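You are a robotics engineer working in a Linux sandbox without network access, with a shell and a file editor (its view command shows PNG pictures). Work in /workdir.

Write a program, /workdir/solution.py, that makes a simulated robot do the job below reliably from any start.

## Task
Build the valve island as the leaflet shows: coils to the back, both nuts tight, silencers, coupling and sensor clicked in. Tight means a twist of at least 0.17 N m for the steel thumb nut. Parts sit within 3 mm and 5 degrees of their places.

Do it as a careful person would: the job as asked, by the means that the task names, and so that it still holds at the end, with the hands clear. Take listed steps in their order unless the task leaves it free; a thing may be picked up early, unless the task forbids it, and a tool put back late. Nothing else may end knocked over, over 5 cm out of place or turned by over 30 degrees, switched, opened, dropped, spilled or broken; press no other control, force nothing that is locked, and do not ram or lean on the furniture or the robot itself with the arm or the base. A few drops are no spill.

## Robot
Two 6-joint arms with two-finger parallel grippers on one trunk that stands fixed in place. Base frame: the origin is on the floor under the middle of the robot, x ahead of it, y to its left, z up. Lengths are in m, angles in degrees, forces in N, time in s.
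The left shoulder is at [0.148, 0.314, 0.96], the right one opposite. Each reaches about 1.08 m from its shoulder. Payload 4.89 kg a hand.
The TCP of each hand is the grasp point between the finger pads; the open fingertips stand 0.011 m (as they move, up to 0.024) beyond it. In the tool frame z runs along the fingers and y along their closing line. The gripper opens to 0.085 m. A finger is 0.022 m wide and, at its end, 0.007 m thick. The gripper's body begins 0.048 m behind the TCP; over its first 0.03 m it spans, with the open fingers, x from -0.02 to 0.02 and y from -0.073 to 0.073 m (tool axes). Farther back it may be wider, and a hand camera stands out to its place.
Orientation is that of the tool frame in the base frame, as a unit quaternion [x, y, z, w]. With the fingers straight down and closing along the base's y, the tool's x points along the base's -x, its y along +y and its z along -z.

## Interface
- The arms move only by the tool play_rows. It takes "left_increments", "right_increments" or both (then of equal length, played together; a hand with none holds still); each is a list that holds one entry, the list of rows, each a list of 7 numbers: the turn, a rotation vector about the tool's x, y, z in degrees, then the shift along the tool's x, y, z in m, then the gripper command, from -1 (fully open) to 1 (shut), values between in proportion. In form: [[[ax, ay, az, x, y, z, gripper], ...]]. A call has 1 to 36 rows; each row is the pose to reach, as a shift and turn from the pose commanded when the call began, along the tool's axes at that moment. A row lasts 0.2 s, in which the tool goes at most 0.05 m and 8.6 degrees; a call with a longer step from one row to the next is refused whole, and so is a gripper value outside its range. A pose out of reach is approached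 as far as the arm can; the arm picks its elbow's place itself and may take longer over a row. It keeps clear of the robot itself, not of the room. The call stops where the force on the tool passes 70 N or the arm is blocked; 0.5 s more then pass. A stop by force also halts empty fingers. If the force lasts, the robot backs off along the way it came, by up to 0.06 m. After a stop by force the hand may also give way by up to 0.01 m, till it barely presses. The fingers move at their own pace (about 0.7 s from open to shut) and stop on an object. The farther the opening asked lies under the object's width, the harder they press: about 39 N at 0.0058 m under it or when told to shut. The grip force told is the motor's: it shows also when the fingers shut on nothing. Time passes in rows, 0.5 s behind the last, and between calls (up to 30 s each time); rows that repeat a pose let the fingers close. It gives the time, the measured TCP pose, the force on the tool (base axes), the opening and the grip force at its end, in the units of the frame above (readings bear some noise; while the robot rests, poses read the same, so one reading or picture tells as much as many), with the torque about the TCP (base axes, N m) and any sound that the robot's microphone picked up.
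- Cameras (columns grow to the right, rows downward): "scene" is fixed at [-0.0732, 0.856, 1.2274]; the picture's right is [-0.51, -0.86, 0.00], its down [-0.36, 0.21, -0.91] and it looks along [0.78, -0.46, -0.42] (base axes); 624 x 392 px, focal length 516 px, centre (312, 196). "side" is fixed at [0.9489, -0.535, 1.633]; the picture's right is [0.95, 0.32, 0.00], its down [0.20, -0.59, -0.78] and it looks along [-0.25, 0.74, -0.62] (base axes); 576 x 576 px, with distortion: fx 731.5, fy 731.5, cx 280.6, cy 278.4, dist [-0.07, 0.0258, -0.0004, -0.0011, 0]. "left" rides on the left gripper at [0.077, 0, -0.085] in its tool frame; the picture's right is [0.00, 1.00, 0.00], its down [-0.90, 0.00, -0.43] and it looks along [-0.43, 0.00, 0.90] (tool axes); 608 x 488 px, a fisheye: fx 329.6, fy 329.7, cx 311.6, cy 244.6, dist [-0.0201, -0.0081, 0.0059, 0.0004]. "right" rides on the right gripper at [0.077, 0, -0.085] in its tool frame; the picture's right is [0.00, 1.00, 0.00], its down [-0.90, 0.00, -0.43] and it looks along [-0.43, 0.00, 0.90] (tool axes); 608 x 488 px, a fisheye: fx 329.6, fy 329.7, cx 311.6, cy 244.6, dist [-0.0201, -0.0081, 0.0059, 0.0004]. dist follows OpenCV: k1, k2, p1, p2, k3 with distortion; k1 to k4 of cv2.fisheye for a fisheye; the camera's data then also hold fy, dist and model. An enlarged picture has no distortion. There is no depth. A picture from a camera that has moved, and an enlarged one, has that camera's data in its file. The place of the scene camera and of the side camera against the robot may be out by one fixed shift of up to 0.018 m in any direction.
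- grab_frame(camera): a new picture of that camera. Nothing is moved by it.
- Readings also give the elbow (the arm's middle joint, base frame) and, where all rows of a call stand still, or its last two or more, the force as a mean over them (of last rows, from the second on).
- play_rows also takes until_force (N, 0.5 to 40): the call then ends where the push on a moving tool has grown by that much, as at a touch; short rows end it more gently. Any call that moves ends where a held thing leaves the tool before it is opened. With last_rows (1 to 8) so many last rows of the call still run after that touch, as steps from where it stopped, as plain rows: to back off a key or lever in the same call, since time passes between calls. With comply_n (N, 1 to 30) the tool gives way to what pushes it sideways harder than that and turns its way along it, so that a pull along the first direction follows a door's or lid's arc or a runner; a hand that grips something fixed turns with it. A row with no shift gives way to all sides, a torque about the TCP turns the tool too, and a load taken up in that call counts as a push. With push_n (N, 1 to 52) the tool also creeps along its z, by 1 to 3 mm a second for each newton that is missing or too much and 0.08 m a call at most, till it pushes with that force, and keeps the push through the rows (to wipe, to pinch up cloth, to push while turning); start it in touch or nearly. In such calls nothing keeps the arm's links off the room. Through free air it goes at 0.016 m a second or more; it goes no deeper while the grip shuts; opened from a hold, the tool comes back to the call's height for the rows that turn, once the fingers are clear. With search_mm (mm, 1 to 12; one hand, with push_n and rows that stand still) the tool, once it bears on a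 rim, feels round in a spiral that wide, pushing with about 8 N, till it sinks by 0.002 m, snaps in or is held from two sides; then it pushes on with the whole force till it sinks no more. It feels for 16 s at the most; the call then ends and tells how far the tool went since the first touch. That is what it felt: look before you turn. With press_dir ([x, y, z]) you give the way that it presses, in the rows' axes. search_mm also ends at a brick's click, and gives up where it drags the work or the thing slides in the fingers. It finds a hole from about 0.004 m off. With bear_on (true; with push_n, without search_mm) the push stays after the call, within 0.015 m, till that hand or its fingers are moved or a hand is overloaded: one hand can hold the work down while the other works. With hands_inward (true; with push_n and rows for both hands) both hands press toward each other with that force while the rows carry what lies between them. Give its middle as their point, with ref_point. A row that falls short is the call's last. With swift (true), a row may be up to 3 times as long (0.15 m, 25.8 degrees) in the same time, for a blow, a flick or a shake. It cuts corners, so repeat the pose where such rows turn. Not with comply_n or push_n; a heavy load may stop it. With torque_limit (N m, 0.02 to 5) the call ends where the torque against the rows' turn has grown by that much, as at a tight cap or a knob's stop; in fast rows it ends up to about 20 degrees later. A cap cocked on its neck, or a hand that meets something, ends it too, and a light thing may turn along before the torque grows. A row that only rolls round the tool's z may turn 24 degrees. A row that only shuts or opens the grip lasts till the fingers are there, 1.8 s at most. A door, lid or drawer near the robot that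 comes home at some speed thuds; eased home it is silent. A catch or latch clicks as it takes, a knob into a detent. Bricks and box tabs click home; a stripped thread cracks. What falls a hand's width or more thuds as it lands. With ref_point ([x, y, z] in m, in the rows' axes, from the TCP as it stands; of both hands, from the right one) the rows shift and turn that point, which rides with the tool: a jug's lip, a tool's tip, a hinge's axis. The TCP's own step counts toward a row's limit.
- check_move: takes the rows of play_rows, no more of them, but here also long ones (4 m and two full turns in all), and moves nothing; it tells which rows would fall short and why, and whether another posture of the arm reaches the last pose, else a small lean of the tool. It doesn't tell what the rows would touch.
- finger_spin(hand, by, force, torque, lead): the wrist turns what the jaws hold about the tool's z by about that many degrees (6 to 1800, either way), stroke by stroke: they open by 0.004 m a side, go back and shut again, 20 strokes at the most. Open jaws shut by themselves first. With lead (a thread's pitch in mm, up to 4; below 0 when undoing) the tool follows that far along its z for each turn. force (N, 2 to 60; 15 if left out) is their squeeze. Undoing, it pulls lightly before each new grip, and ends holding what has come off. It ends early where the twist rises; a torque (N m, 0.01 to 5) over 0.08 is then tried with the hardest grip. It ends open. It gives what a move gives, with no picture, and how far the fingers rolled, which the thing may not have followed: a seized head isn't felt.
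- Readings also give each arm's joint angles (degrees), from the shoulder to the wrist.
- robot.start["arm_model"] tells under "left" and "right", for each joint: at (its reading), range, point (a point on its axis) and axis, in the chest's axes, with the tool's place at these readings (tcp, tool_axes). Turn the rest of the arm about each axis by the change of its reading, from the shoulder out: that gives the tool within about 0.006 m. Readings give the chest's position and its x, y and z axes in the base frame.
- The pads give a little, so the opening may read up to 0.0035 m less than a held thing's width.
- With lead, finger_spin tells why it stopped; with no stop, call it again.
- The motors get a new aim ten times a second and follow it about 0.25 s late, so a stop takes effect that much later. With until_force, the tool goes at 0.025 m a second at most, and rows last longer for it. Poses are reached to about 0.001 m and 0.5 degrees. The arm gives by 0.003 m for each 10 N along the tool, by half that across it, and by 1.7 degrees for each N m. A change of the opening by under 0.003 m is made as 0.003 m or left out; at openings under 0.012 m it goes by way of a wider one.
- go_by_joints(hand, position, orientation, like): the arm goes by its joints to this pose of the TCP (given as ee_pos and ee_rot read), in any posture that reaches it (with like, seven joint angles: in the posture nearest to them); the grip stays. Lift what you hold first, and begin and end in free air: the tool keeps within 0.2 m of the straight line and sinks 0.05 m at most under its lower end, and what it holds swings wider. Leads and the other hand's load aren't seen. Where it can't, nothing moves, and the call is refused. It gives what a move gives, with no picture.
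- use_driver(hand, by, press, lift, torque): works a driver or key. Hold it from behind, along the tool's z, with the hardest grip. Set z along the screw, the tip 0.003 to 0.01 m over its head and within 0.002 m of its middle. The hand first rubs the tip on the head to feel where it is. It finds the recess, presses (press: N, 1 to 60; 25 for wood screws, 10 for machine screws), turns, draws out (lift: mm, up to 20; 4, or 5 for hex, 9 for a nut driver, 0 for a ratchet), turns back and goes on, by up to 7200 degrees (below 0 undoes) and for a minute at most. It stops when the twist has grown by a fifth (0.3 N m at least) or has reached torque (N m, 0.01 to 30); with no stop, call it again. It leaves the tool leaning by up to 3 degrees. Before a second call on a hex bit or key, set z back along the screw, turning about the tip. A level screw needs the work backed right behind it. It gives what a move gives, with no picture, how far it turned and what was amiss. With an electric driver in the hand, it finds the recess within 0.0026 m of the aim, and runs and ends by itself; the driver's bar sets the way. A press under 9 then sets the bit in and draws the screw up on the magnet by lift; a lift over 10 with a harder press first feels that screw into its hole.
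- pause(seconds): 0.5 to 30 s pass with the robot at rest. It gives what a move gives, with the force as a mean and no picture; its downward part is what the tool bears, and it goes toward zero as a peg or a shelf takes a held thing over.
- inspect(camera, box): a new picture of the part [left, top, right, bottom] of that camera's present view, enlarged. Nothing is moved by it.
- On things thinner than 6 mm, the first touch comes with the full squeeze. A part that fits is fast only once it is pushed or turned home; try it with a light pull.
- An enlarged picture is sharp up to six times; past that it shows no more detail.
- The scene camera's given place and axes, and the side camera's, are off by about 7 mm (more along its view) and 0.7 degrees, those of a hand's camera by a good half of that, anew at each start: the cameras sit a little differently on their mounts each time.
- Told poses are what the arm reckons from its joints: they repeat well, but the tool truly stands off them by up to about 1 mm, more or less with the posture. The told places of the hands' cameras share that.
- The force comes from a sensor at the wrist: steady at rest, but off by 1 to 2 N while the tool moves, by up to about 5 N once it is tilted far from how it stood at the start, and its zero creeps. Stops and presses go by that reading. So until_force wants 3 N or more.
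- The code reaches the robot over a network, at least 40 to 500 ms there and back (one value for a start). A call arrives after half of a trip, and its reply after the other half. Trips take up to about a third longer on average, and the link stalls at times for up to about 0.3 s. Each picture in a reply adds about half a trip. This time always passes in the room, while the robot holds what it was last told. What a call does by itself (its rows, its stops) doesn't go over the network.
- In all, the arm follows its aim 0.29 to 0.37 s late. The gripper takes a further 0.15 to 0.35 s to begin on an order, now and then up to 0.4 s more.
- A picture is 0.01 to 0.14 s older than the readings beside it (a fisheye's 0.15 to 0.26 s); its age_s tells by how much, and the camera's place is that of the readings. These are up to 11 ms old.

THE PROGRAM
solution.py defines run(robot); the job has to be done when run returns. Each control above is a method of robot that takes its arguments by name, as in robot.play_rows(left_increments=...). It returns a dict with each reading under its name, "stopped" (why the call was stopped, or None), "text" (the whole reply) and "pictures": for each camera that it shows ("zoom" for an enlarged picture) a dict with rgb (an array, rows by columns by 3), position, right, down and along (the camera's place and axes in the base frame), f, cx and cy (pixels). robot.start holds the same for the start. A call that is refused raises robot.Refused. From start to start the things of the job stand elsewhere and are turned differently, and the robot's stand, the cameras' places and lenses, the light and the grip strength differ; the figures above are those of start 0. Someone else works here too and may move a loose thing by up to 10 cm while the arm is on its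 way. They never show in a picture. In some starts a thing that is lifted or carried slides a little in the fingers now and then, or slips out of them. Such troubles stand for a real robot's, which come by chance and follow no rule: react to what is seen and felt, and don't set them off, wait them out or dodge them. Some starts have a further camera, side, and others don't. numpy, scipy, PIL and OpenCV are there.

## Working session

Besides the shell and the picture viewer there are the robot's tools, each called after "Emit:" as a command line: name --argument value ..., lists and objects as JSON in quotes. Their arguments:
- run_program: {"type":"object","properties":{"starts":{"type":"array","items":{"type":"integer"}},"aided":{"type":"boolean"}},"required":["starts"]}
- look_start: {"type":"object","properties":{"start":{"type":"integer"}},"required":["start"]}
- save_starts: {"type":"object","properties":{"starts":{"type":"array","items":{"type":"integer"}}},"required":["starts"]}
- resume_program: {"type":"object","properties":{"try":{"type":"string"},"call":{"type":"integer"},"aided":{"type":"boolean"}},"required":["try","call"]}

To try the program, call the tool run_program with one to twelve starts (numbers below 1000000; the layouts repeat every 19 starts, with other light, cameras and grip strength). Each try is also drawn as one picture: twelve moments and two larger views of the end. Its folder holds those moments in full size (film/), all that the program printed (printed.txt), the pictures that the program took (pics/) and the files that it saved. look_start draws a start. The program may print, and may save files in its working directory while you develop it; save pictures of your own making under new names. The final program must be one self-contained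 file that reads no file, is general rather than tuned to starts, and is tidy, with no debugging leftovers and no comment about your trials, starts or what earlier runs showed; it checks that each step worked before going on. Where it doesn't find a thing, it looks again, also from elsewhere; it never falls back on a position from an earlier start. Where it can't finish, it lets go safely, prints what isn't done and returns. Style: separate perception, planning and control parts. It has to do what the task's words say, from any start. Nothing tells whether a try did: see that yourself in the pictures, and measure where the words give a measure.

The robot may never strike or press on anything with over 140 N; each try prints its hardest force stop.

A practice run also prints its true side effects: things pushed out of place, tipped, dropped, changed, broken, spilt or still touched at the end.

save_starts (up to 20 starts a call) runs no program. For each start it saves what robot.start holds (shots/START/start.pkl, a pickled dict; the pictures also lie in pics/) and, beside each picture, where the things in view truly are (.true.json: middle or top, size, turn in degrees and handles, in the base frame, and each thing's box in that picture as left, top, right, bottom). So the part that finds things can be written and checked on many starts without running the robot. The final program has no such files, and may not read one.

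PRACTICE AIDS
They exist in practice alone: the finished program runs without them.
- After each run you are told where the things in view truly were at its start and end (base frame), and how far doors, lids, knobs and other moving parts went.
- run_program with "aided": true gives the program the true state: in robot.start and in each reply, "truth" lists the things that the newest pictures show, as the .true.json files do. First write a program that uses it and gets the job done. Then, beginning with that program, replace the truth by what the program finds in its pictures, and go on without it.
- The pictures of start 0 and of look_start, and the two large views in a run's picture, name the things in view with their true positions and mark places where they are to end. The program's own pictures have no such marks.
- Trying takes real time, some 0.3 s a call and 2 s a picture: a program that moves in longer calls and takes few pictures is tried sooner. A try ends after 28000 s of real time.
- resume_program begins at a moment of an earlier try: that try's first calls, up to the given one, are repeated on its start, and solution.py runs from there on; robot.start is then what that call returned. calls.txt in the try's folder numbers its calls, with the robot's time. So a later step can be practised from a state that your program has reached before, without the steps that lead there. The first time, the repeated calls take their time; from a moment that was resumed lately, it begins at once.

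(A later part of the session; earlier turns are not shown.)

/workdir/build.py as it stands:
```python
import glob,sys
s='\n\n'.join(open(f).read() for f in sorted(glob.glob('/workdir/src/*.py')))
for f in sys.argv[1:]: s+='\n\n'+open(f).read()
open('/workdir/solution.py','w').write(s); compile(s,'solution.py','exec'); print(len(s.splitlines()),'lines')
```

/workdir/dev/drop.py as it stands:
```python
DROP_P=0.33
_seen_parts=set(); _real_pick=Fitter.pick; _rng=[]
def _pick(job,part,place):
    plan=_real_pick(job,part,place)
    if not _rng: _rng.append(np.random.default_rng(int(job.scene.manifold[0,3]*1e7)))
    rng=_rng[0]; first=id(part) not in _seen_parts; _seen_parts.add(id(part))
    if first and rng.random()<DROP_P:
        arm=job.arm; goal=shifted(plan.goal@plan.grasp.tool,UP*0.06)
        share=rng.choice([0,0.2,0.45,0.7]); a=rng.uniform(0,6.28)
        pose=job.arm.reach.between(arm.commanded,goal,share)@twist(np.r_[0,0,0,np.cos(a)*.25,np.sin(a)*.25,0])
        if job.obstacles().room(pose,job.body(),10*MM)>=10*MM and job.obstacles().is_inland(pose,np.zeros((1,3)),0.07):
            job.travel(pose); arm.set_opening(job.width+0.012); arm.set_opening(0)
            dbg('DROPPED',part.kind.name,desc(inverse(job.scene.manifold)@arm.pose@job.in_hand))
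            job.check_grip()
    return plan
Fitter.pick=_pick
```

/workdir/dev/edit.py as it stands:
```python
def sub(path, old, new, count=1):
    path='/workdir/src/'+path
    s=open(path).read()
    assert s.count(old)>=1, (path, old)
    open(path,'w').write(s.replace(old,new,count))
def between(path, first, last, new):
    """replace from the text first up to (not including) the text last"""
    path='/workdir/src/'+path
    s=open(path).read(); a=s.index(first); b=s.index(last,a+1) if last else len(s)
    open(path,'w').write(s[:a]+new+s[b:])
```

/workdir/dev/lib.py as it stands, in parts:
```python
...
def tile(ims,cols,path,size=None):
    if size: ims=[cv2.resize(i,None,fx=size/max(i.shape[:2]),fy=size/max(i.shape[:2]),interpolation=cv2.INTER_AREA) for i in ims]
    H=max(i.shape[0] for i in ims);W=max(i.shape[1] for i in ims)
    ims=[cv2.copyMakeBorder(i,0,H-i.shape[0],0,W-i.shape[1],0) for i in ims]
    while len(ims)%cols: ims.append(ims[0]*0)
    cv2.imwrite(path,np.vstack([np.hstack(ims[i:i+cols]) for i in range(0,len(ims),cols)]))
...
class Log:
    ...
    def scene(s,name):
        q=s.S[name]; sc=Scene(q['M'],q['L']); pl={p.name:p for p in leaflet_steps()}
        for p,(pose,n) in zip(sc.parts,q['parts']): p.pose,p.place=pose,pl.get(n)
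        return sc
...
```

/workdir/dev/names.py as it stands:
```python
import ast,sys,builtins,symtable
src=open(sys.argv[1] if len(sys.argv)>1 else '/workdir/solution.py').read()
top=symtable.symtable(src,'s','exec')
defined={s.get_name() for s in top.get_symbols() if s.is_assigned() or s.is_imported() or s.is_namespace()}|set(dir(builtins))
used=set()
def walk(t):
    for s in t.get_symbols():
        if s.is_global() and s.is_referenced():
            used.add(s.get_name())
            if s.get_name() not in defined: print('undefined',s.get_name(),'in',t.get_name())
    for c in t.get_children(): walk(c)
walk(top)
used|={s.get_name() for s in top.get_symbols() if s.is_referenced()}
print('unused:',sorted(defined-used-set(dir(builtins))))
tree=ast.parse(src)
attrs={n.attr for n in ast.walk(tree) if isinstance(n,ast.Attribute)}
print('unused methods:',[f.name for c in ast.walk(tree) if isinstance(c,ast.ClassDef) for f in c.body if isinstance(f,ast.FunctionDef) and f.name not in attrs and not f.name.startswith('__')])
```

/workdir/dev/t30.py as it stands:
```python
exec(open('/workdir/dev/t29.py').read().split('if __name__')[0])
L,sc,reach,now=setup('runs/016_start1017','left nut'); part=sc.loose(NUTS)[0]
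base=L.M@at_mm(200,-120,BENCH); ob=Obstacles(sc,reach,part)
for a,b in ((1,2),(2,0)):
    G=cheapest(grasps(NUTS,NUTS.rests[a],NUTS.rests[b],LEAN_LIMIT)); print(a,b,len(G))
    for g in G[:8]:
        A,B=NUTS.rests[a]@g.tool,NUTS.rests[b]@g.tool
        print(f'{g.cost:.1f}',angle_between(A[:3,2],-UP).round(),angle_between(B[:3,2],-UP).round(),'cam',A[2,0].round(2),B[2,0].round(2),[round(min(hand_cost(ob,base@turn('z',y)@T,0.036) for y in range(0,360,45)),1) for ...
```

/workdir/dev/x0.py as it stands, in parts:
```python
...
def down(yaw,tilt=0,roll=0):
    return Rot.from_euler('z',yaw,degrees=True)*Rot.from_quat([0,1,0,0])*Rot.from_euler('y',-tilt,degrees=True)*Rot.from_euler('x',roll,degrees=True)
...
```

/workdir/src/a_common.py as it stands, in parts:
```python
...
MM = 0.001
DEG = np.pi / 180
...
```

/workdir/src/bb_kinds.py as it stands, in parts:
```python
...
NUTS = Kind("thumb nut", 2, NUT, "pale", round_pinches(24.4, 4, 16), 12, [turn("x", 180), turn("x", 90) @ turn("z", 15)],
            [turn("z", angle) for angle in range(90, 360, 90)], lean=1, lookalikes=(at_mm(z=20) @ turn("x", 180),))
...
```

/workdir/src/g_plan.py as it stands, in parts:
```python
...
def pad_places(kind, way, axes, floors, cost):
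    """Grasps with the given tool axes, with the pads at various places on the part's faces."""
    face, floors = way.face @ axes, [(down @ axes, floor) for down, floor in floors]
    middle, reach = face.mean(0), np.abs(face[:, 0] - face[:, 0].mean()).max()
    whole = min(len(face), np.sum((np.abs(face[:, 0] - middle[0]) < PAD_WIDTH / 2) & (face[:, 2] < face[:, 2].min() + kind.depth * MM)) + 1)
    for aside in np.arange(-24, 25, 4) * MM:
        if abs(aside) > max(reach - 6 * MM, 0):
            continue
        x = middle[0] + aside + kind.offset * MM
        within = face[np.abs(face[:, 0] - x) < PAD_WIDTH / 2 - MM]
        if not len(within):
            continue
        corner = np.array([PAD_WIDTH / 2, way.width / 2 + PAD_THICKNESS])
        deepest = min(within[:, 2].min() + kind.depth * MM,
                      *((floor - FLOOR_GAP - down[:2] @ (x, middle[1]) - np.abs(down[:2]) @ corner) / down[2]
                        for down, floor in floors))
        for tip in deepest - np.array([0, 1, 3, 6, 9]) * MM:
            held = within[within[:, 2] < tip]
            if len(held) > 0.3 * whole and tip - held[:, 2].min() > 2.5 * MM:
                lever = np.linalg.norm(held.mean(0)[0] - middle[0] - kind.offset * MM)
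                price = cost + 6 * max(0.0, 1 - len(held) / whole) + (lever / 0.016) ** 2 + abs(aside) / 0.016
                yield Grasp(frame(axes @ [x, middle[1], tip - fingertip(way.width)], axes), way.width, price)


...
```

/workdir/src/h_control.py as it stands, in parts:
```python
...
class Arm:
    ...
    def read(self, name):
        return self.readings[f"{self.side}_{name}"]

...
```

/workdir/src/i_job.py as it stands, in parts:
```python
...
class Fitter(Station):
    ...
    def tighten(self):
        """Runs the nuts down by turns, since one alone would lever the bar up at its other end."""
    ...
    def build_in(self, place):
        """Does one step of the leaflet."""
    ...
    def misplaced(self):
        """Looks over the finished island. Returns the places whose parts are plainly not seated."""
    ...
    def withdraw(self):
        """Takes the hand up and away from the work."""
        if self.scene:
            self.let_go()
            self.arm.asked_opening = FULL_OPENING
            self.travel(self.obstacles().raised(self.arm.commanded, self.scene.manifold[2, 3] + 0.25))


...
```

```bash
cd /workdir && python3 - <<'E'
exec(open('dev/edit.py').read())
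sub('g_plan.py','''    for aside in np.arange(-24, 25, 4) * MM:
        if abs(aside) > max(reach - 6 * MM, 0):
            continue
''','''    by_corner = kind is NUTS and all(down[2] < np.cos(30 * DEG) for down, _ in floors)
    for aside in np.arange(-24, 25, 4) * MM:
        if abs(aside) > max(reach - 6 * MM, 8 * MM * by_corner):
            continue
''')
E
python3 dev/t30.py | cut -c1-150; python3 dev/t29.py | head -6
```

```text
1 2 14
7.1 45.0 45.0 cam -0.71 0.71 [inf, np.float64(0.0)] [np.float64(0.014), np.float64(0.111)]
7.1 45.0 45.0 cam 0.71 -0.71 [np.float64(0.0), inf] [np.float64(0.111), np.float64(0.014)]
7.5 40.0 50.0 cam -0.64 0.77 [np.float64(0.0), np.float64(0.1)] [np.float64(0.027), np.float64(0.107)]
7.5 40.0 50.0 cam 0.64 -0.77 [np.float64(0.0), inf] [np.float64(0.115), np.float64(0.002)]
7.5 45.0 45.0 cam -0.71 0.71 [inf, np.float64(0.0)] [np.float64(0.015), np.float64(0.112)]
7.5 45.0 45.0 cam 0.71 -0.71 [np.float64(0.0), np.float64(0.0)] [np.float64(0.112), np.float64(0.015)]
7.7 50.0 40.0 cam -0.77 0.64 [inf, np.float64(0.0)] [np.float64(0.002), np.float64(0.116)]
7.7 50.0 40.0 cam 0.77 -0.64 [np.float64(0.0), np.float64(0.0)] [np.float64(0.107), np.float64(0.028)]
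2 0 52
5.4 45.0 45.0 cam -0.71 0.71 [np.float64(0.0), np.float64(0.0)] [np.float64(0.016), np.float64(0.111)]
5.4 45.0 45.0 cam 0.71 -0.71 [np.float64(0.0), inf] [np.float64(0.113), np.float64(0.014)]
5.6 50.0 40.0 cam -0.77 0.64 [inf, np.float64(0.0)] [np.float64(0.003), np.float64(0.114)]
5.6 50.0 40.0 cam 0.77 -0.64 [np.float64(0.1), np.float64(0.0)] [np.float64(0.108), np.float64(0.026)]
5.6 40.0 50.0 cam -0.64 0.77 [np.float64(0.0), np.float64(0.0)] [np.float64(0.026), np.float64(0.109)]
5.6 40.0 50.0 cam 0.64 -0.77 [np.float64(0.0), inf] [np.float64(0.114), np.float64(0.004)]
5.8 40.0 50.0 cam -0.64 0.77 [np.float64(0.0), np.float64(0.0)] [np.float64(0.029), np.float64(0.107)]
5.8 40.0 50.0 cam 0.64 -0.77 [np.float64(0.0), inf] [np.float64(0.117), np.float64(0.002)]
cost 14.0 lean 45/45 False [-0.64 -2.39  6.81] goal [240.   -88.   -21.93] yaw 180.00 tilt 90.00
5.1206982135772705
cost 12.6 lean 40/50 False [-1.11 -4.16 11.61] goal [240. -80. -34.] yaw 45.00 tilt 0.00
4.342958688735962
cost 0.5 lean 0/0 True [0. 0. 4.] goal [108.   0.  48.] yaw -0.00 tilt 0.00
0.2804241180419922
```

```bash
cd /workdir && cat > dev/x_rest.py <<'E'
def experiment(job,steps):
    done=[p.place for p in job.scene.parts]
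    todo=[p for p in steps if p not in done][:globals().get('NSTEPS',99)]
    try:
        for place in todo: job.build_in(place)
        if all(p.place for p in job.scene.parts):
            job.tighten(); print('misplaced',[p.name for p in job.misplaced()])
    except Trouble as t: print('Stopped',t)
    job.withdraw()
E
python3 dev/names.py; python3 dev/mkresume.py runs/016_start1017 "right nut" dev/x_rest.py; head -3 runs/016_start1017/calls.txt
```

```text
unused: ['_sys', 'valve']
unused methods: []
2437 lines
resume at call 414
1 2.6 s play_rows
2 7.1 s play_rows
3 7.3 s inspect
```

Emit:
resume_program --try "016_start1017" --call 414 --aided true

```text
start 1017: the program ran to its end; ended at 1562 s after 113 calls; force stops 0; side effects: none; picture: runs/017_start1017/film.png
truly, at the start (base frame, m): valve gasket middle [0.51, 0.505, 0.725], turned -54.0 degrees; blue valve middle [0.682, 0.329, 0.74], turned 161.0 degrees; valve gasket middle [0.542, 0.462, 0.725], turned -41.0 degrees; red valve middle [0.437, 0.617, 0.74], turned 167.0 degrees; valve gasket middle [0.59, 0.404, 0.736], turned -45.0 degrees; yellow valve middle [0.841, 0.368, 0.74], turned -141.0 degrees; valve gasket middle [0.626, 0.368, 0.736], turned -50.0 degrees; green valve middle [0.337, 0.656, 0.74], turned -85.0 degrees; hold down bar middle [0.724, 0.597, 0.725], turned -38.0 degrees; steel thumb nut middle [0.82, 0.323, 0.728], turned 52.0 degrees; steel thumb nut middle [0.974, 0.324, 0.728], turned 22.0 degrees; exhaust silencer middle [0.852, 0.217, 0.741], turned -49.0 degrees; exhaust silencer middle [0.866, 0.291, 0.741], turned -139.0 degrees; supply coupling middle [0.421, 0.501, 0.739], turned -35.0 degrees; pressure sensor middle [0.461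, 0.55, 0.742], turned 92.0 degrees; clamp arm middle [0.308, 0.725, 0.727], turned -45.0 degrees
truly, at the end (base frame, m): valve gasket middle [0.732, 0.46, 0.756], turned 135.0 degrees; blue valve middle [0.643, 0.562, 0.778], turned -45.0 degrees; valve gasket middle [0.637, 0.555, 0.756], turned -45.0 degrees; red valve middle [0.675, 0.531, 0.778], turned -45.0 degrees; valve gasket middle [0.701, 0.492, 0.756], turned -45.0 degrees; yellow valve middle [0.708, 0.498, 0.778], turned -45.0 degrees; valve gasket middle [0.669, 0.524, 0.756], turned -45.0 degrees; green valve middle [0.739, 0.467, 0.778], turned -45.0 degrees; hold down bar middle [0.685, 0.508, 0.797], turned 135.0 degrees; steel thumb nut middle [0.761, 0.431, 0.81], turned 161.0 degrees; steel thumb nut middle [0.608, 0.584, 0.81], turned 125.0 degrees; exhaust silencer middle [0.77, 0.391, 0.763], turned 15.0 degrees; exhaust silencer middle [0.801, 0.422, 0.763], turned -165.0 degrees; supply coupling middle [0.568, 0.593, 0.761], turned -39.0 degrees; pressure sensor middle [0.599, 0.624, 0.764], turned 76.0 degrees; leaflet middle [0.808, 0.698, 0.863], turned -42.0 degrees
misplaced []
```

```bash
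cd /workdir && grep -v -E "still|finger_spin" runs/017_start1017/dbg.txt | cut -c1-190 | head -50; ls runs/017_start1017/k*; python3 - <<'E'
exec(open('/workdir/dev/lib.py').read())
tile([cv2.imread(f) for f in sorted(glob.glob('runs/017_start1017/k*.jpg'))],7,'/tmp/a.png',size=230)
E
```

```text
== right nut  call 2 t 0 cpu 1 rss 108
search thumb nut True 0.53 [348.6 -89.2 -19.4] yaw 0.9 tilt 180.0
close thumb nut 0.71 s0.71 c1.00 [866.7 198.7 736.2] yaw -50.8 tilt 179.9 moved [-1.11  0.8   1.79] ERR [ 0.01 -0.43  0.25] tyaw 39.0 ttilt 180
plan cost 13.7 w24 lean 40 [  3.21  11.96 -10.98] False
shut 24.0 32.4 [0.4, -1.6, 0.4] [ 0.3  -0.02  0.16]
in hand 0.80 s0.82 c0.77 [0.78 0.03 0.08] [ 0.02 -0.09 -0.07] ERR [ 0.33 -1.09  0.43] tyaw 166.0 ttilt 86 base s0.00 seen 0.00
   #33 play_rows {'until_force': 4} -> r 9: TOUCH; the commanded pose now lies on the row's line, as far alon {}
close thumb nut 0.90 s0.90 c0.81 [811.8 203.5 731.9] yaw -179.8 tilt 90.1 moved [-0.22  1.38 -0.6 ] ERR [ 0.18 -0.57 -0.11] tyaw -180.0 ttilt 90
plan cost 11.7 w24 lean 45 [ 3.97 14.82 25.35] False
shut 24.0 32.9 [-0.4, 0.6, -0.1] [ 0.06 -0.16  0.25]
in hand 0.74 s0.74 c0.76 [ 0.44  0.05 -0.62] [0.12 0.16 0.06] ERR [-0.06 -0.22  0.82] tyaw -89.0 ttilt 0 base s0.00 seen 0.00
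   #50 play_rows {'until_force': 4} -> r 9: TOUCH; the commanded pose now lies on the row's line, as far alon {}
close thumb nut 0.93 s0.93 c1.00 [783.9 239.  719.4] yaw 0.6 tilt 0.2 moved [ 0.06  0.28 -1.26] ERR [-0.09 -0.08 -0.64] tyaw -89.0 ttilt 0
plan cost 0.5 w24 lean 0 [ 0.    0.   27.86] True
shut 24.0 32.7 [0.6, -0.1, 0.2] [-0.2  -0.14  0.22]
in hand 0.90 s0.90 c0.96 [-0.06  0.09 -0.15] [ 0.09 -0.49 -0.04] ERR [ 0.03 -0.06 -1.01] tyaw -135.0 ttilt 0 base s1.00 seen 0.16
   #67 play_rows {'until_force': 6} -> r 12: TOUCH; the commanded pose now lies on the row's line, as far alo {}
down [0.25 0.28 5.34] [0.1, 0.4, 0.7]
placed 0.79 [ 0.1  -0.36  2.04] [0.42 0.33 0.17] ERR [-0.29 -0.17 -3.15] tyaw -94.0 ttilt 0
spun right nut 2.5444444444444443 False gap -0.50 [ 0.32  0.22 -3.05] [-0.06, 0.06, 0.03]
spun left nut 1.0 False gap -1.00 [-0.39  0.03 -0.41] [-0.02, 0.12, 0.04]
spun right nut 0.7 True gap -1.20 [ 0.22 -0.18 -0.81] [0.0, 0.08, 0.03]
spun left nut 1.0 False gap -2.00 [ 0.21  0.13 -0.41] [-0.06, 0.05, 0.04]
spun right nut 0.05555555555555555 True gap -1.26 [ 0.12 -0.38  0.39] [-0.01, 0.06, 0.06]
spun left nut 0.4027777777777778 True gap -2.40 [ 0.51 -0.07  0.19] [-0.03, 0.01, 0.04]
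spun right nut 0.0 True gap -1.26 [ 0.62 -0.18 -0.61] [0.0, 0.06, 0.04]
final blue valve 0.72 s0.72 seen 2.31 [ 0.16 -0.75 -0.02]
final red valve 0.65 s0.65 seen 2.80 [ 0.11 -0.12 -0.05]
final yellow valve 0.65 s0.65 seen 2.76 [ 0.96  0.08 -0.12]
final green valve 0.75 s0.75 seen 2.28 [ 0.16  0.18 -0.38]
final hold-down bar 0.76 s0.76 seen 2.03 [-0.09 -0.53 -0.11]
final front silencer 0.81 s0.81 seen 1.26 [-0.   -0.05 -0.12]
final back silencer 0.73 s0.73 seen 1.39 [ 0.42 -0.12 -0.2 ]
final sensor 0.83 s0.83 seen 1.59 [-0.58  0.23  0.49]
final coupling 0.72 s0.72 seen 1.46 [0.15 0.19 0.57]
final right nut 0.84 s0.84 seen 1.75 [ 0.01  0.07 -0.37]
final left nut 0.83 s0.83 seen 1.73 [0.12 0.13 0.37]
runs/017_start1017/k001_close.jpg
runs/017_start1017/k002_close.jpg
runs/017_start1017/k003_hand.jpg
runs/017_start1017/k004_hand.jpg
runs/017_start1017/k005_close.jpg
runs/017_start1017/k006_close.jpg
runs/017_start1017/k007_hand.jpg
runs/017_start1017/k008_hand.jpg
runs/017_start1017/k009_close.jpg
runs/017_start1017/k010_close.jpg
runs/017_start1017/k011_hand.jpg
runs/017_start1017/k012_hand.jpg
runs/017_start1017/k013_placed.jpg
runs/017_start1017/k014_placed.jpg
```

View /tmp/a.png

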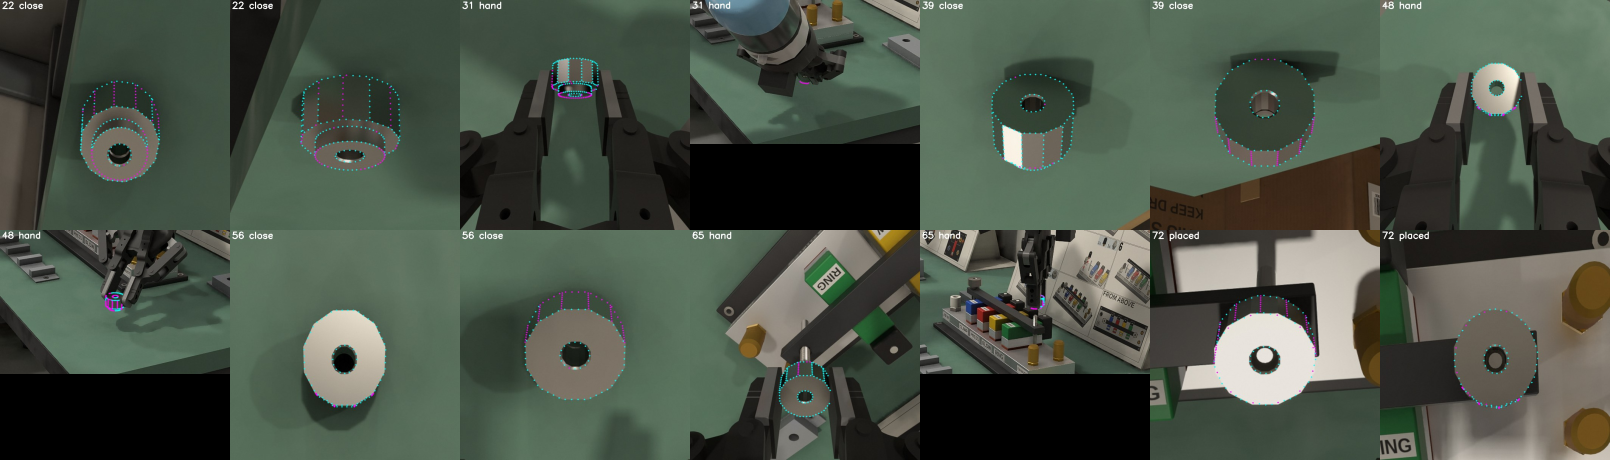

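```bash
cd /workdir && python3 build.py dev/log.py dev/drop.py && python3 dev/names.py
```

```text
2424 lines
unused: ['_sys', 'valve']
unused methods: []
```

Emit:
run_program --starts '[1995,1998,2003,2008,1996,1997,2004,2011]' --aided true

```text
start 1995: the program ran to its end; ended at 1660 s after 547 calls; force stops 0; side effects: none; picture: runs/018_start1995/film.png
truly, at the start (base frame, m): valve gasket middle [0.491, 0.506, 0.722], turned -45.0 degrees; blue valve middle [0.843, 0.302, 0.74], turned 175.0 degrees; valve gasket middle [0.569, 0.454, 0.735], turned -49.0 degrees; red valve middle [0.436, 0.638, 0.74], turned -144.0 degrees; valve gasket middle [0.588, 0.402, 0.736], turned -40.0 degrees; yellow valve middle [0.763, 0.242, 0.74], turned 104.0 degrees; valve gasket middle [0.646, 0.351, 0.724], turned -46.0 degrees; green valve middle [0.524, 0.658, 0.74], turned 12.0 degrees; hold down bar middle [0.725, 0.627, 0.725], turned -41.0 degrees; steel thumb nut middle [0.722, 0.291, 0.728], turned 180.0 degrees; steel thumb nut middle [0.832, 0.184, 0.728], turned -105.0 degrees; exhaust silencer middle [0.643, 0.276, 0.741], turned 118.0 degrees; exhaust silencer middle [0.679, 0.312, 0.741], turned 111.0 degrees; supply coupling middle [0.638, 0.438, 0.739], turned 138.0 degrees; pressure sensor middle [0.613, 0.799, 0.742], turned -134.0 degrees; clamp arm middle [0.308, 0.725, 0.727], turned -45.0 degrees
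truly, at the end (base frame, m): valve gasket middle [0.637, 0.555, 0.756], turned -45.0 degrees; blue valve middle [0.644, 0.562, 0.778], turned -45.0 degrees; valve gasket middle [0.7, 0.491, 0.756], turned -45.0 degrees; red valve middle [0.675, 0.531, 0.778], turned -45.0 degrees; valve gasket middle [0.668, 0.523, 0.756], turned -45.0 degrees; yellow valve middle [0.707, 0.499, 0.778], turned -44.0 degrees; valve gasket middle [0.732, 0.46, 0.756], turned -45.0 degrees; green valve middle [0.739, 0.467, 0.778], turned -45.0 degrees; hold down bar middle [0.684, 0.508, 0.797], turned -45.0 degrees; steel thumb nut middle [0.761, 0.431, 0.81], turned -122.0 degrees; steel thumb nut middle [0.608, 0.584, 0.81], turned -3.0 degrees; exhaust silencer middle [0.801, 0.422, 0.763], turned -42.0 degrees; exhaust silencer middle [0.77, 0.391, 0.763], turned 16.0 degrees; supply coupling middle [0.568, 0.593, 0.761], turned 131.0 degrees; pressure sensor middle [0.599, 0.624, 0.764], turned -105.0 degrees; leaflet middle [0.834, 0.676, 0.863], turned -45.0 degrees
blue valve: the blue valve slipped out of the fingers
red valve: the red valve slipped out of the fingers
back silencer: the silencer slipped out of the fingers
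back silencer: the silencer slipped out of the fingers
coupling: the coupling slipped out of the fingers

start 1998: the program ran to its end; ended at 1814 s after 619 calls; force stops 0; side effects: none; picture: runs/018_start1998/film.png
truly, at the start (base frame, m): valve gasket middle [0.494, 0.533, 0.722], turned -51.0 degrees; blue valve middle [0.873, 0.302, 0.74], turned 121.0 degrees; valve gasket middle [0.529, 0.464, 0.725], turned -48.0 degrees; red valve middle [0.476, 0.627, 0.74], turned -114.0 degrees; valve gasket middle [0.586, 0.431, 0.725], turned -44.0 degrees; yellow valve middle [0.717, 0.292, 0.74], turned 84.0 degrees; valve gasket middle [0.626, 0.368, 0.736], turned -45.0 degrees; green valve middle [0.553, 0.347, 0.74], turned 56.0 degrees; hold down bar middle [0.762, 0.586, 0.725], turned -45.0 degrees; steel thumb nut middle [0.693, 0.389, 0.728], turned -98.0 degrees; steel thumb nut middle [0.623, 0.291, 0.728], turned 76.0 degrees; exhaust silencer middle [0.775, 0.239, 0.741], turned 108.0 degrees; exhaust silencer middle [0.846, 0.203, 0.741], turned 127.0 degrees; supply coupling middle [0.401, 0.527, 0.739], turned -103.0 degrees; pressure sensor middle [0.822, 0.466, 0.742], turned 14.0 degrees; clamp arm middle [0.308, 0.725, 0.727], turned -45.0 degrees
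truly, at the end (base frame, m): valve gasket middle [0.7, 0.492, 0.756], turned 135.0 degrees; blue valve middle [0.643, 0.562, 0.778], turned -45.0 degrees; valve gasket middle [0.637, 0.555, 0.756], turned -45.0 degrees; red valve middle [0.675, 0.53, 0.778], turned -45.0 degrees; valve gasket middle [0.732, 0.46, 0.756], turned -45.0 degrees; yellow valve middle [0.707, 0.499, 0.778], turned -45.0 degrees; valve gasket middle [0.669, 0.524, 0.756], turned -45.0 degrees; green valve middle [0.739, 0.466, 0.778], turned -45.0 degrees; hold down bar middle [0.767, 0.574, 0.729], turned -49.0 degrees; steel thumb nut middle [0.693, 0.389, 0.728], turned -98.0 degrees; steel thumb nut middle [0.623, 0.291, 0.728], turned 76.0 degrees; exhaust silencer middle [0.801, 0.422, 0.763], turned 74.0 degrees; exhaust silencer middle [0.77, 0.391, 0.763], turned -166.0 degrees; supply coupling middle [0.568, 0.593, 0.761], turned -173.0 degrees; pressure sensor middle [0.599, 0.624, 0.764], turned 78.0 degrees; leaflet middle [0.802, 0.705, 0.863], turned -43.0 degrees
gasket 1: the gasket slipped out of the fingers
gasket 1: stopped in row 35 (left hand): the held thing left the tool; the commanded pose is now the measured one
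yellow valve: the yellow valve slipped out of the fingers
back silencer: stopped in row 11 (left hand): the held thing left the tool; the commanded pose is now the measured one
hold-down bar: the hold-down bar slipped out of the fingers
hold-down bar: no firm plan was found for the hold-down bar
hold-down bar: no firm plan was found for the hold-down bar
hold-down bar: no firm plan was found for the hold-down bar
hold-down bar: no firm plan was found for the hold-down bar
hold-down bar: no firm plan was found for the hold-down bar
Stopped: the hold-down bar could not be built in.
Not done: hold-down bar, left nut, right nut, tightening the nuts

start 2003: the program ran to its end; ended at 1910 s after 579 calls; force stops 0; side effects: none; picture: runs/018_start2003/film.png
truly, at the start (base frame, m): valve gasket middle [0.485, 0.473, 0.725], turned -47.0 degrees; blue valve middle [0.725, 0.293, 0.74], turned 115.0 degrees; valve gasket middle [0.553, 0.441, 0.736], turned -45.0 degrees; red valve middle [0.417, 0.562, 0.74], turned -140.0 degrees; valve gasket middle [0.57, 0.391, 0.734], turned -52.0 degrees; yellow valve middle [0.83, 0.339, 0.74], turned 34.0 degrees; valve gasket middle [0.655, 0.323, 0.722], turned -20.0 degrees; green valve middle [0.467, 0.744, 0.74], turned -140.0 degrees; hold down bar middle [0.568, 0.512, 0.725], turned -50.0 degrees; steel thumb nut middle [0.835, 0.246, 0.728], turned -63.0 degrees; steel thumb nut middle [0.935, 0.309, 0.728], turned -79.0 degrees; exhaust silencer middle [0.985, 0.454, 0.741], turned -161.0 degrees; exhaust silencer middle [0.788, 0.15, 0.741], turned -136.0 degrees; supply coupling middle [0.555, 0.665, 0.739], turned -23.0 degrees; pressure sensor middle [0.404, 0.647, 0.742], turned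 -36.0 degrees; clamp arm middle [0.308, 0.725, 0.727], turned -45.0 degrees
truly, at the end (base frame, m): valve gasket middle [0.732, 0.46, 0.756], turned -45.0 degrees; blue valve middle [0.644, 0.562, 0.778], turned -46.0 degrees; valve gasket middle [0.669, 0.524, 0.756], turned -46.0 degrees; red valve middle [0.675, 0.53, 0.778], turned -45.0 degrees; valve gasket middle [0.701, 0.492, 0.756], turned -45.0 degrees; yellow valve middle [0.708, 0.498, 0.778], turned -45.0 degrees; valve gasket middle [0.638, 0.555, 0.756], turned -45.0 degrees; green valve middle [0.739, 0.467, 0.778], turned -46.0 degrees; hold down bar middle [0.685, 0.507, 0.797], turned -45.0 degrees; steel thumb nut middle [0.608, 0.584, 0.81], turned -15.0 degrees; steel thumb nut middle [0.761, 0.431, 0.81], turned -29.0 degrees; exhaust silencer middle [0.77, 0.391, 0.763], turned -165.0 degrees; exhaust silencer middle [0.801, 0.422, 0.763], turned -164.0 degrees; supply coupling middle [0.568, 0.593, 0.761], turned -39.0 degrees; pressure sensor middle [0.599, 0.624, 0.764], turned -104.0 degrees; leaflet middle [0.822, 0.65, 0.863], turned -44.0 degrees
gasket 3: the gasket slipped out of the fingers
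sensor: the sensor slipped out of the fingers
sensor: something is in the way of the fingers at the sensor
hold-down bar: the fingers did not close on the hold-down bar as planned
hold-down bar: something is in the way of the fingers at the hold-down bar
hold-down bar: something is in the way of the fingers at the hold-down bar
hold-down bar: something is in the way of the fingers at the hold-down bar
hold-down bar: something is in the way of the fingers at the hold-down bar

start 2008: the program ran to its end; ended at 1803 s after 617 calls; force stops 0; side effects: none; picture: runs/018_start2008/film.png
truly, at the start (base frame, m): valve gasket middle [0.512, 0.472, 0.736], turned -52.0 degrees; blue valve middle [0.766, 0.317, 0.74], turned -125.0 degrees; valve gasket middle [0.549, 0.435, 0.736], turned -40.0 degrees; red valve middle [0.468, 0.578, 0.74], turned -113.0 degrees; valve gasket middle [0.592, 0.409, 0.736], turned -43.0 degrees; yellow valve middle [0.996, 0.447, 0.74], turned 145.0 degrees; valve gasket middle [0.658, 0.333, 0.722], turned -47.0 degrees; green valve middle [0.474, 0.677, 0.74], turned -126.0 degrees; hold down bar middle [0.741, 0.581, 0.725], turned 145.0 degrees; steel thumb nut middle [0.861, 0.352, 0.728], turned -34.0 degrees; steel thumb nut middle [0.877, 0.227, 0.728], turned -96.0 degrees; exhaust silencer middle [0.855, 0.47, 0.741], turned -62.0 degrees; exhaust silencer middle [0.842, 0.412, 0.741], turned 148.0 degrees; supply coupling middle [0.597, 0.811, 0.739], turned -157.0 degrees; pressure sensor middle [0.425, 0.735, 0.742], turned 85.0 degrees; clamp arm middle [0.308, 0.725, 0.727], turned -45.0 degrees
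truly, at the end (base frame, m): valve gasket middle [0.732, 0.46, 0.756], turned 135.0 degrees; blue valve middle [0.643, 0.562, 0.778], turned -45.0 degrees; valve gasket middle [0.637, 0.555, 0.756], turned -45.0 degrees; red valve middle [0.675, 0.53, 0.778], turned -45.0 degrees; valve gasket middle [0.669, 0.524, 0.756], turned -45.0 degrees; yellow valve middle [0.707, 0.499, 0.778], turned -46.0 degrees; valve gasket middle [0.701, 0.492, 0.756], turned -45.0 degrees; green valve middle [0.739, 0.467, 0.778], turned -45.0 degrees; hold down bar middle [0.685, 0.508, 0.797], turned 135.0 degrees; steel thumb nut middle [0.761, 0.431, 0.81], turned -95.0 degrees; steel thumb nut middle [0.608, 0.584, 0.81], turned -63.0 degrees; exhaust silencer middle [0.801, 0.422, 0.763], turned -105.0 degrees; exhaust silencer middle [0.77, 0.391, 0.763], turned 136.0 degrees; supply coupling middle [0.568, 0.593, 0.761], turned -165.0 degrees; pressure sensor middle [0.599, 0.624, 0.764], turned -41.0 degrees; leaflet middle [0.844, 0.667, 0.863], turned -45.0 degrees
gasket 2: the gasket slipped out of the fingers
red valve: something is in the way of the fingers at the red valve
red valve: the red valve slipped out of the fingers
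green valve: the green valve slipped out of the fingers
sensor: the sensor slipped out of the fingers
right nut: the thumb nut slipped out of the fingers

start 1996: the program ran to its end; ended at 1588 s after 554 calls; force stops 0; side effects: none; picture: runs/018_start1996/film.png
truly, at the start (base frame, m): valve gasket middle [0.483, 0.503, 0.722], turned -60.0 degrees; blue valve middle [0.724, 0.318, 0.74], turned 43.0 degrees; valve gasket middle [0.559, 0.447, 0.736], turned -29.0 degrees; red valve middle [0.439, 0.577, 0.74], turned -133.0 degrees; valve gasket middle [0.59, 0.404, 0.736], turned -45.0 degrees; yellow valve middle [0.996, 0.454, 0.74], turned -140.0 degrees; valve gasket middle [0.666, 0.357, 0.722], turned -37.0 degrees; green valve middle [0.582, 0.854, 0.74], turned -39.0 degrees; hold down bar middle [0.742, 0.571, 0.725], turned -50.0 degrees; steel thumb nut middle [0.793, 0.244, 0.728], turned -161.0 degrees; steel thumb nut middle [0.812, 0.3, 0.728], turned 41.0 degrees; exhaust silencer middle [0.784, 0.33, 0.741], turned 104.0 degrees; exhaust silencer middle [0.934, 0.331, 0.741], turned -123.0 degrees; supply coupling middle [0.435, 0.668, 0.739], turned -122.0 degrees; pressure sensor middle [0.503, 0.633, 0.742], turned 18.0 degrees; leaflet middle [0.824, 0.687, 0.863], turned -47.0 degrees
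truly, at the end (base frame, m): valve gasket middle [0.669, 0.524, 0.756], turned -45.0 degrees; blue valve middle [0.643, 0.562, 0.778], turned -45.0 degrees; valve gasket middle [0.637, 0.556, 0.756], turned -45.0 degrees; red valve middle [0.675, 0.531, 0.778], turned -45.0 degrees; valve gasket middle [0.701, 0.492, 0.756], turned -45.0 degrees; yellow valve middle [0.707, 0.499, 0.778], turned -45.0 degrees; valve gasket middle [0.732, 0.46, 0.756], turned -45.0 degrees; green valve middle [0.739, 0.467, 0.778], turned -45.0 degrees; hold down bar middle [0.685, 0.508, 0.797], turned -45.0 degrees; steel thumb nut middle [0.608, 0.584, 0.81], turned -76.0 degrees; steel thumb nut middle [0.761, 0.431, 0.809], turned 105.0 degrees; exhaust silencer middle [0.77, 0.391, 0.763], turned 75.0 degrees; exhaust silencer middle [0.801, 0.422, 0.763], turned -165.0 degrees; supply coupling middle [0.568, 0.593, 0.761], turned -166.0 degrees; pressure sensor middle [0.599, 0.624, 0.764], turned 73.0 degrees; leaflet middle [0.824, 0.687, 0.863], turned -47.0 degrees
gasket 2: the gasket slipped out of the fingers
gasket 2: something is in the way of the fingers at the gasket
gasket 2: something is in the way of the fingers at the gasket
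gasket 2: something is in the way of the fingers at the gasket
gasket 2: something is in the way of the fingers at the gasket
right nut: the thumb nut slipped out of the fingers

start 1997: the program ran to its end; ended at 1400 s after 499 calls; force stops 0; side effects: vi supply is still touched; picture: runs/018_start1997/film.png
truly, at the start (base frame, m): valve gasket middle [0.511, 0.508, 0.724], turned -57.0 degrees; blue valve middle [0.783, 0.267, 0.74], turned 140.0 degrees; valve gasket middle [0.545, 0.437, 0.736], turned -38.0 degrees; red valve middle [0.378, 0.595, 0.74], turned -128.0 degrees; valve gasket middle [0.594, 0.411, 0.736], turned -51.0 degrees; yellow valve middle [0.687, 0.311, 0.74], turned 156.0 degrees; valve gasket middle [0.618, 0.332, 0.724], turned -63.0 degrees; green valve middle [0.444, 0.638, 0.74], turned 167.0 degrees; hold down bar middle [0.731, 0.59, 0.725], turned -40.0 degrees; steel thumb nut middle [0.777, 0.189, 0.728], turned 62.0 degrees; steel thumb nut middle [1.013, 0.51, 0.728], turned 4.0 degrees; exhaust silencer middle [0.908, 0.274, 0.741], turned -20.0 degrees; exhaust silencer middle [0.706, 0.386, 0.741], turned 142.0 degrees; supply coupling middle [0.436, 0.786, 0.739], turned 123.0 degrees; pressure sensor middle [0.546, 0.804, 0.742], turned -137.0 degrees; clamp arm middle [0.308, 0.725, 0.727], turned -45.0 degrees
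truly, at the end (base frame, m): valve gasket middle [0.7, 0.492, 0.756], turned 135.0 degrees; blue valve middle [0.643, 0.562, 0.778], turned -46.0 degrees; valve gasket middle [0.637, 0.556, 0.756], turned -45.0 degrees; red valve middle [0.675, 0.53, 0.778], turned -46.0 degrees; valve gasket middle [0.668, 0.523, 0.756], turned -45.0 degrees; yellow valve middle [0.707, 0.498, 0.778], turned -45.0 degrees; valve gasket middle [0.732, 0.46, 0.756], turned -45.0 degrees; green valve middle [0.739, 0.466, 0.778], turned -45.0 degrees; hold down bar middle [0.443, 0.748, 0.725], turned 45.0 degrees; steel thumb nut middle [0.777, 0.189, 0.728], turned 62.0 degrees; steel thumb nut middle [1.013, 0.51, 0.728], turned 4.0 degrees; exhaust silencer middle [0.77, 0.391, 0.763], turned -44.0 degrees; exhaust silencer middle [0.801, 0.422, 0.763], turned 135.0 degrees; supply coupling middle [0.568, 0.593, 0.784], turned 134.0 degrees; pressure sensor middle [0.599, 0.624, 0.764], turned -46.0 degrees; leaflet middle [0.827, 0.681, 0.863], turned -44.0 degrees
gasket 3: the fingers did not close on the gasket as planned
blue valve: the blue valve slipped out of the fingers
red valve: the red valve slipped out of the fingers
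green valve: the green valve slipped out of the fingers
coupling: the coupling slipped out of the fingers
coupling: no firm plan was found for the coupling
coupling: the coupling has slid too far in the fingers
coupling: there is no spot to set the coupling down
coupling: there is no spot to set the coupling down
coupling: there is no spot to set the coupling down
coupling: there is no spot to set the coupling down
coupling: there is no spot to set the coupling down
Stopped: there is no spot to set the coupling down.
Not done: coupling, hold-down bar, left nut, right nut, tightening the nuts
The hand could not be taken clear: there is no spot to set the coupling down.

start 2004: the program ran to its end; ended at 937 s after 336 calls; force stops 0; side effects: none; picture: runs/018_start2004/film.png
truly, at the start (base frame, m): valve gasket middle [0.507, 0.453, 0.732], turned -38.0 degrees; blue valve middle [1.03, 0.423, 0.74], turned 134.0 degrees; valve gasket middle [0.575, 0.463, 0.732], turned -44.0 degrees; red valve middle [0.48, 0.59, 0.74], turned 111.0 degrees; valve gasket middle [0.585, 0.399, 0.736], turned -51.0 degrees; yellow valve middle [0.809, 0.326, 0.74], turned -38.0 degrees; valve gasket middle [0.63, 0.374, 0.736], turned -28.0 degrees; green valve middle [0.424, 0.736, 0.74], turned -9.0 degrees; hold down bar middle [0.762, 0.586, 0.725], turned -45.0 degrees; steel thumb nut middle [0.819, 0.219, 0.728], turned -9.0 degrees; steel thumb nut middle [0.892, 0.278, 0.728], turned -118.0 degrees; exhaust silencer middle [0.697, 0.307, 0.741], turned 89.0 degrees; exhaust silencer middle [0.946, 0.326, 0.741], turned 64.0 degrees; supply coupling middle [0.753, 0.521, 0.747], turned -49.0 degrees; pressure sensor middle [0.524,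 0.682, 0.742], turned 179.0 degrees; clamp arm middle [0.308, 0.725, 0.727], turned -45.0 degrees
truly, at the end (base frame, m): valve gasket middle [0.7, 0.492, 0.756], turned -45.0 degrees; blue valve middle [1.03, 0.423, 0.74], turned 134.0 degrees; valve gasket middle [0.668, 0.523, 0.756], turned -45.0 degrees; red valve middle [0.48, 0.59, 0.74], turned 111.0 degrees; valve gasket middle [0.636, 0.556, 0.756], turned 135.0 degrees; yellow valve middle [0.809, 0.326, 0.74], turned -38.0 degrees; valve gasket middle [0.524, 0.534, 0.731], turned -116.0 degrees; green valve middle [0.424, 0.736, 0.74], turned -9.0 degrees; hold down bar middle [0.762, 0.586, 0.725], turned -45.0 degrees; steel thumb nut middle [0.819, 0.219, 0.728], turned -9.0 degrees; steel thumb nut middle [0.892, 0.278, 0.728], turned -118.0 degrees; exhaust silencer middle [0.697, 0.307, 0.741], turned 89.0 degrees; exhaust silencer middle [0.946, 0.326, 0.741], turned 64.0 degrees; supply coupling middle [0.753, 0.521, 0.747], turned -49.0 degrees; pressure sensor middle [0.524, 0.682, 0.742], turned 179.0 degrees; clamp arm middle [0.308, 0.725, 0.727], turned -45.0 degrees
gasket 1: the gasket slipped out of the fingers
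gasket 3: the gasket slipped out of the fingers
gasket 4: no firm plan was found for the gasket
gasket 4: no firm plan was found for the gasket
gasket 4: no firm plan was found for the gasket
gasket 4: no firm plan was found for the gasket
gasket 4: no firm plan was found for the gasket
Stopped: the gasket 4 could not be built in.
Not done: gasket 4, blue valve, red valve, yellow valve, green valve, back silencer, front silencer, sensor, coupling, hold-down bar, left nut, right nut, tightening the nuts

start 2011: the program ran to its end; ended at 1862 s after 618 calls; force stops 0; side effects: none; picture: runs/018_start2011/film.png
truly, at the start (base frame, m): valve gasket middle [0.49, 0.457, 0.732], turned -48.0 degrees; blue valve middle [0.865, 0.339, 0.74], turned -166.0 degrees; valve gasket middle [0.543, 0.435, 0.736], turned -51.0 degrees; red valve middle [0.497, 0.579, 0.74], turned -122.0 degrees; valve gasket middle [0.601, 0.414, 0.736], turned -43.0 degrees; yellow valve middle [0.71, 0.293, 0.74], turned 123.0 degrees; valve gasket middle [0.623, 0.364, 0.736], turned -41.0 degrees; green valve middle [0.473, 0.695, 0.74], turned 85.0 degrees; hold down bar middle [0.765, 0.562, 0.725], turned -41.0 degrees; steel thumb nut middle [0.71, 0.362, 0.728], turned -51.0 degrees; steel thumb nut middle [0.85, 0.263, 0.728], turned -180.0 degrees; exhaust silencer middle [1.05, 0.415, 0.741], turned -97.0 degrees; exhaust silencer middle [0.65, 0.301, 0.741], turned 162.0 degrees; supply coupling middle [0.599, 0.829, 0.739], turned -23.0 degrees; pressure sensor middle [0.582, 0.509, 0.742], turned -167.0 degrees; leaflet middle [0.865, 0.637, 0.863], turned -46.0 degrees
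truly, at the end (base frame, m): valve gasket middle [0.669, 0.524, 0.756], turned -45.0 degrees; blue valve middle [0.643, 0.562, 0.778], turned -45.0 degrees; valve gasket middle [0.732, 0.46, 0.756], turned -45.0 degrees; red valve middle [0.675, 0.531, 0.778], turned -45.0 degrees; valve gasket middle [0.7, 0.492, 0.756], turned -45.0 degrees; yellow valve middle [0.707, 0.499, 0.778], turned -45.0 degrees; valve gasket middle [0.637, 0.555, 0.756], turned -44.0 degrees; green valve middle [0.739, 0.467, 0.778], turned -45.0 degrees; hold down bar middle [0.684, 0.509, 0.797], turned -45.0 degrees; steel thumb nut middle [0.761, 0.431, 0.81], turned 61.0 degrees; steel thumb nut middle [0.608, 0.584, 0.81], turned 95.0 degrees; exhaust silencer middle [0.77, 0.391, 0.763], turned 14.0 degrees; exhaust silencer middle [0.801, 0.422, 0.763], turned -106.0 degrees; supply coupling middle [0.568, 0.593, 0.761], turned -40.0 degrees; pressure sensor middle [0.599, 0.624, 0.764], turned -104.0 degrees; leaflet middle [0.865, 0.637, 0.863], turned -46.0 degrees
red valve: stopped in row 4 (left hand): the held thing left the tool; the commanded pose is now the measured one
yellow valve: the yellow valve slipped out of the fingers
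front silencer: the silencer slipped out of the fingers
left nut: the thumb nut slipped out of the fingers
left nut: the thumb nut slipped out of the fingers
```

```bash
cd /workdir && f(){ awk -v a="$2" '$0 ~ "^== "a {p=1} p' runs/018_start$1/dbg.txt | grep -v still | cut -c1-175 | head -$3; }; echo 1998; f 1998 hold 16; echo 1997; f 1997 coupling 26; echo 2004; f 2004 "gasket 4" 10; grep DROP -A2 runs/018_start2004/dbg.txt | cut -c1-150
```

```text
1998
== hold-down bar  call 391 t 1002 cpu 252 rss 291
close hold-down bar 0.98 s0.98 c1.00 [762.3 585.9 719. ] yaw -45.1 tilt 0.3 moved [-0.58  0.59 -0.23] ERR [ 0.27  0.15 -0.96] tyaw -45.0 ttilt 0
plan cost 0.5 w18 lean 10 [-13.46   0.    32.29] True
shut 18.0 39.7 [-0.1, 0.7, 0.4] [0.14 0.62 0.16]
DROPPED hold-down bar [  4.5 115.6  37.9] yaw -2.8 tilt 14.5
TROUBLE the hold-down bar slipped out of the fingers 
search hold-down bar False 0.24 [-8.1 63.3 26. ] yaw 177.3 tilt 0.1
search hold-down bar True 0.76 [  4.6  96.1 -25.9] yaw 176.6 tilt 90.0
close hold-down bar 0.88 s0.88 c0.85 [755.9 572.5 727.6] yaw 131.5 tilt 89.7 moved [ 0.01 -0.07 -0.17] ERR [ 0.58  0.38 -1.33] tyaw -48.0 ttilt 90
freeing 0 [12. -0.  0.]
   #419 play_rows {'until_force': 4} -> r 13: TOUCH; the commanded pose now lies on the row's line, as far alo {}
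top [ 0.22 -0.16  0.92]
close hold-down bar 0.87 s0.87 c0.85 [764.2 565.  727.9] yaw 131.5 tilt 89.6 moved [-0.16  0.93  0.23] ERR [-0.21  0.2  -1.09] tyaw -48.0 ttilt 90
freeing 0 [-45.   0.   0.]
   #430 play_rows {'until_force': 4} -> r 13: TOUCH; the commanded pose now lies on the row's line, as far alo {}
top [0.11 0.11 0.58]
1997
== coupling  call 433 t 1188 cpu 391 rss 301
close coupling 0.97 s0.97 c1.00 [435.8 786.4 720.3] yaw -26.5 tilt 0.0 moved [ 0.48 -0.44  1.53] ERR [-0.42  0.09  0.32] tyaw 123.0 ttilt 0
plan cost 0.3 w19 lean 0 [ 0.    0.   45.11] True
shut 18.3 29.7 [0.3, -0.6, 0.6] [ 0.02 -0.05  0.13]
DROPPED coupling [-221.6  -13.9   46.3] yaw -16.1 tilt 14.3
TROUBLE the coupling slipped out of the fingers 
search coupling True 0.75 [-254.6   -6.2  -22.3] yaw 47.8 tilt 93.8
close coupling 0.89 s0.89 c0.99 [500.1 682.8 730.4] yaw 128.1 tilt 90.6 moved [ 0.67  0.05 -1.  ] ERR [ 0.21 -0.22  0.21] tyaw 174.0 ttilt 90
freeing 0 [12. -0.  0.]
top [ 0.11  0.3  -2.16]
close coupling 0.93 s0.93 c1.00 [508.7 676.2 728.6] yaw 132.8 tilt 90.5 moved [ 0.13  1.87 -1.84] ERR [-0.3  -0.16 -1.59] tyaw 174.0 ttilt 90
freeing 0 [12. -0.  0.]
   #470 play_rows {'until_force': 4} -> r 13: TOUCH; the commanded pose now lies on the row's line, as far alo {}
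top [ 0.33 -0.2  -0.25]
close coupling 0.84 s0.84 c1.00 [517.4 666.8 724.4] yaw 137.0 tilt 90.4 moved [ 0.22 -0.95 -4.15] ERR [ 1.21 -0.65 -5.72] tyaw 174.0 ttilt 90
freeing 0 [ -0. -45.   0.]
   #478 play_rows {'until_force': 4} -> r 10: TOUCH; the commanded pose now lies on the row's line, as far alo {}
top [0.2  0.21 3.89]
close coupling 0.89 s0.89 c1.00 [485.6 636.5 730.3] yaw 135.2 tilt 90.5 moved [-0.08  1.64  5.84] ERR [0.1  0.7  0.11] tyaw 174.0 ttilt 90
TROUBLE no firm plan was found for the coupling 
close coupling 0.86 s0.86 c1.00 [485.5 636.2 729.5] yaw 5.5 tilt 90.3 moved [-0.13 -0.31 -0.81] ERR [ 0.27  0.42 -0.64] tyaw 174.0 ttilt 90
plan cost 5.9 w19 lean 40 [16.   -0.   42.42] True
shut 18.9 29.8 [0.6, -0.7, 2.0] [-0.09 -0.04 -1.09]
in hand 0.36 s0.36 c0.76 [ -9.35   0.27 -15.35] [ 0.01  6.28 -0.02] ERR [-0.19 -4.37 17.78] tyaw 134.0 ttilt 0 base s0.89 seen 0.19
TROUBLE the coupling has slid too far in the fingers 
TROUBLE there is no spot to set the coupling down 
2004
== gasket 4  call 135 t 332 cpu 110 rss 294
close gasket 0.79 s0.79 c0.95 [628.7 451.6 730.6] yaw 120.3 tilt 89.6 moved [-0.01  0.32 -0.81] ERR [-1.43 -0.3  -0.43] tyaw 63.0 ttilt 90
freeing 0 [-8.49 -8.49  0.  ]
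   #143 play_rows {'until_force': 4} -> r 12: TOUCH; the commanded pose now lies on the row's line, as far alo {}
top [1.03 0.4  0.32]
close gasket 0.83 s0.83 c0.95 [617.  451.5 730.3] yaw 120.4 tilt 89.6 moved [ 0.26 -0.1  -0.3 ] ERR [-1.2  -0.17 -0.73] tyaw -117.0 ttilt 90
freeing 0 [12.  0.  0.]
   #153 play_rows {'until_force': 4} -> r 12: TOUCH; the commanded pose now lies on the row's line, as far alo {}
top [0.27 0.27 0.75]
close gasket 0.85 s0.85 c0.96 [625.4 444.2 730.5] yaw 85.1 tilt 89.9 moved [0.02 1.21 0.23] ERR [-0.65 -0.03 -0.51] tyaw 63.0 ttilt 90
DROPPED gasket [  54.7 -127.2   50.3] yaw 17.3 tilt 14.4
TROUBLE the gasket slipped out of the fingers 
recheck gasket 0.29 seen 3.7 (np.float64(0.006244953774461364), np.float64(2.437769033362605))
--
DROPPED gasket [  5.1 -74.7  41.3] yaw 59.4 tilt 14.3
TROUBLE the gasket slipped out of the fingers 
search gasket True 0.70 [  3.1 -82.8 -22.4] yaw 161.4 tilt 90.7
```

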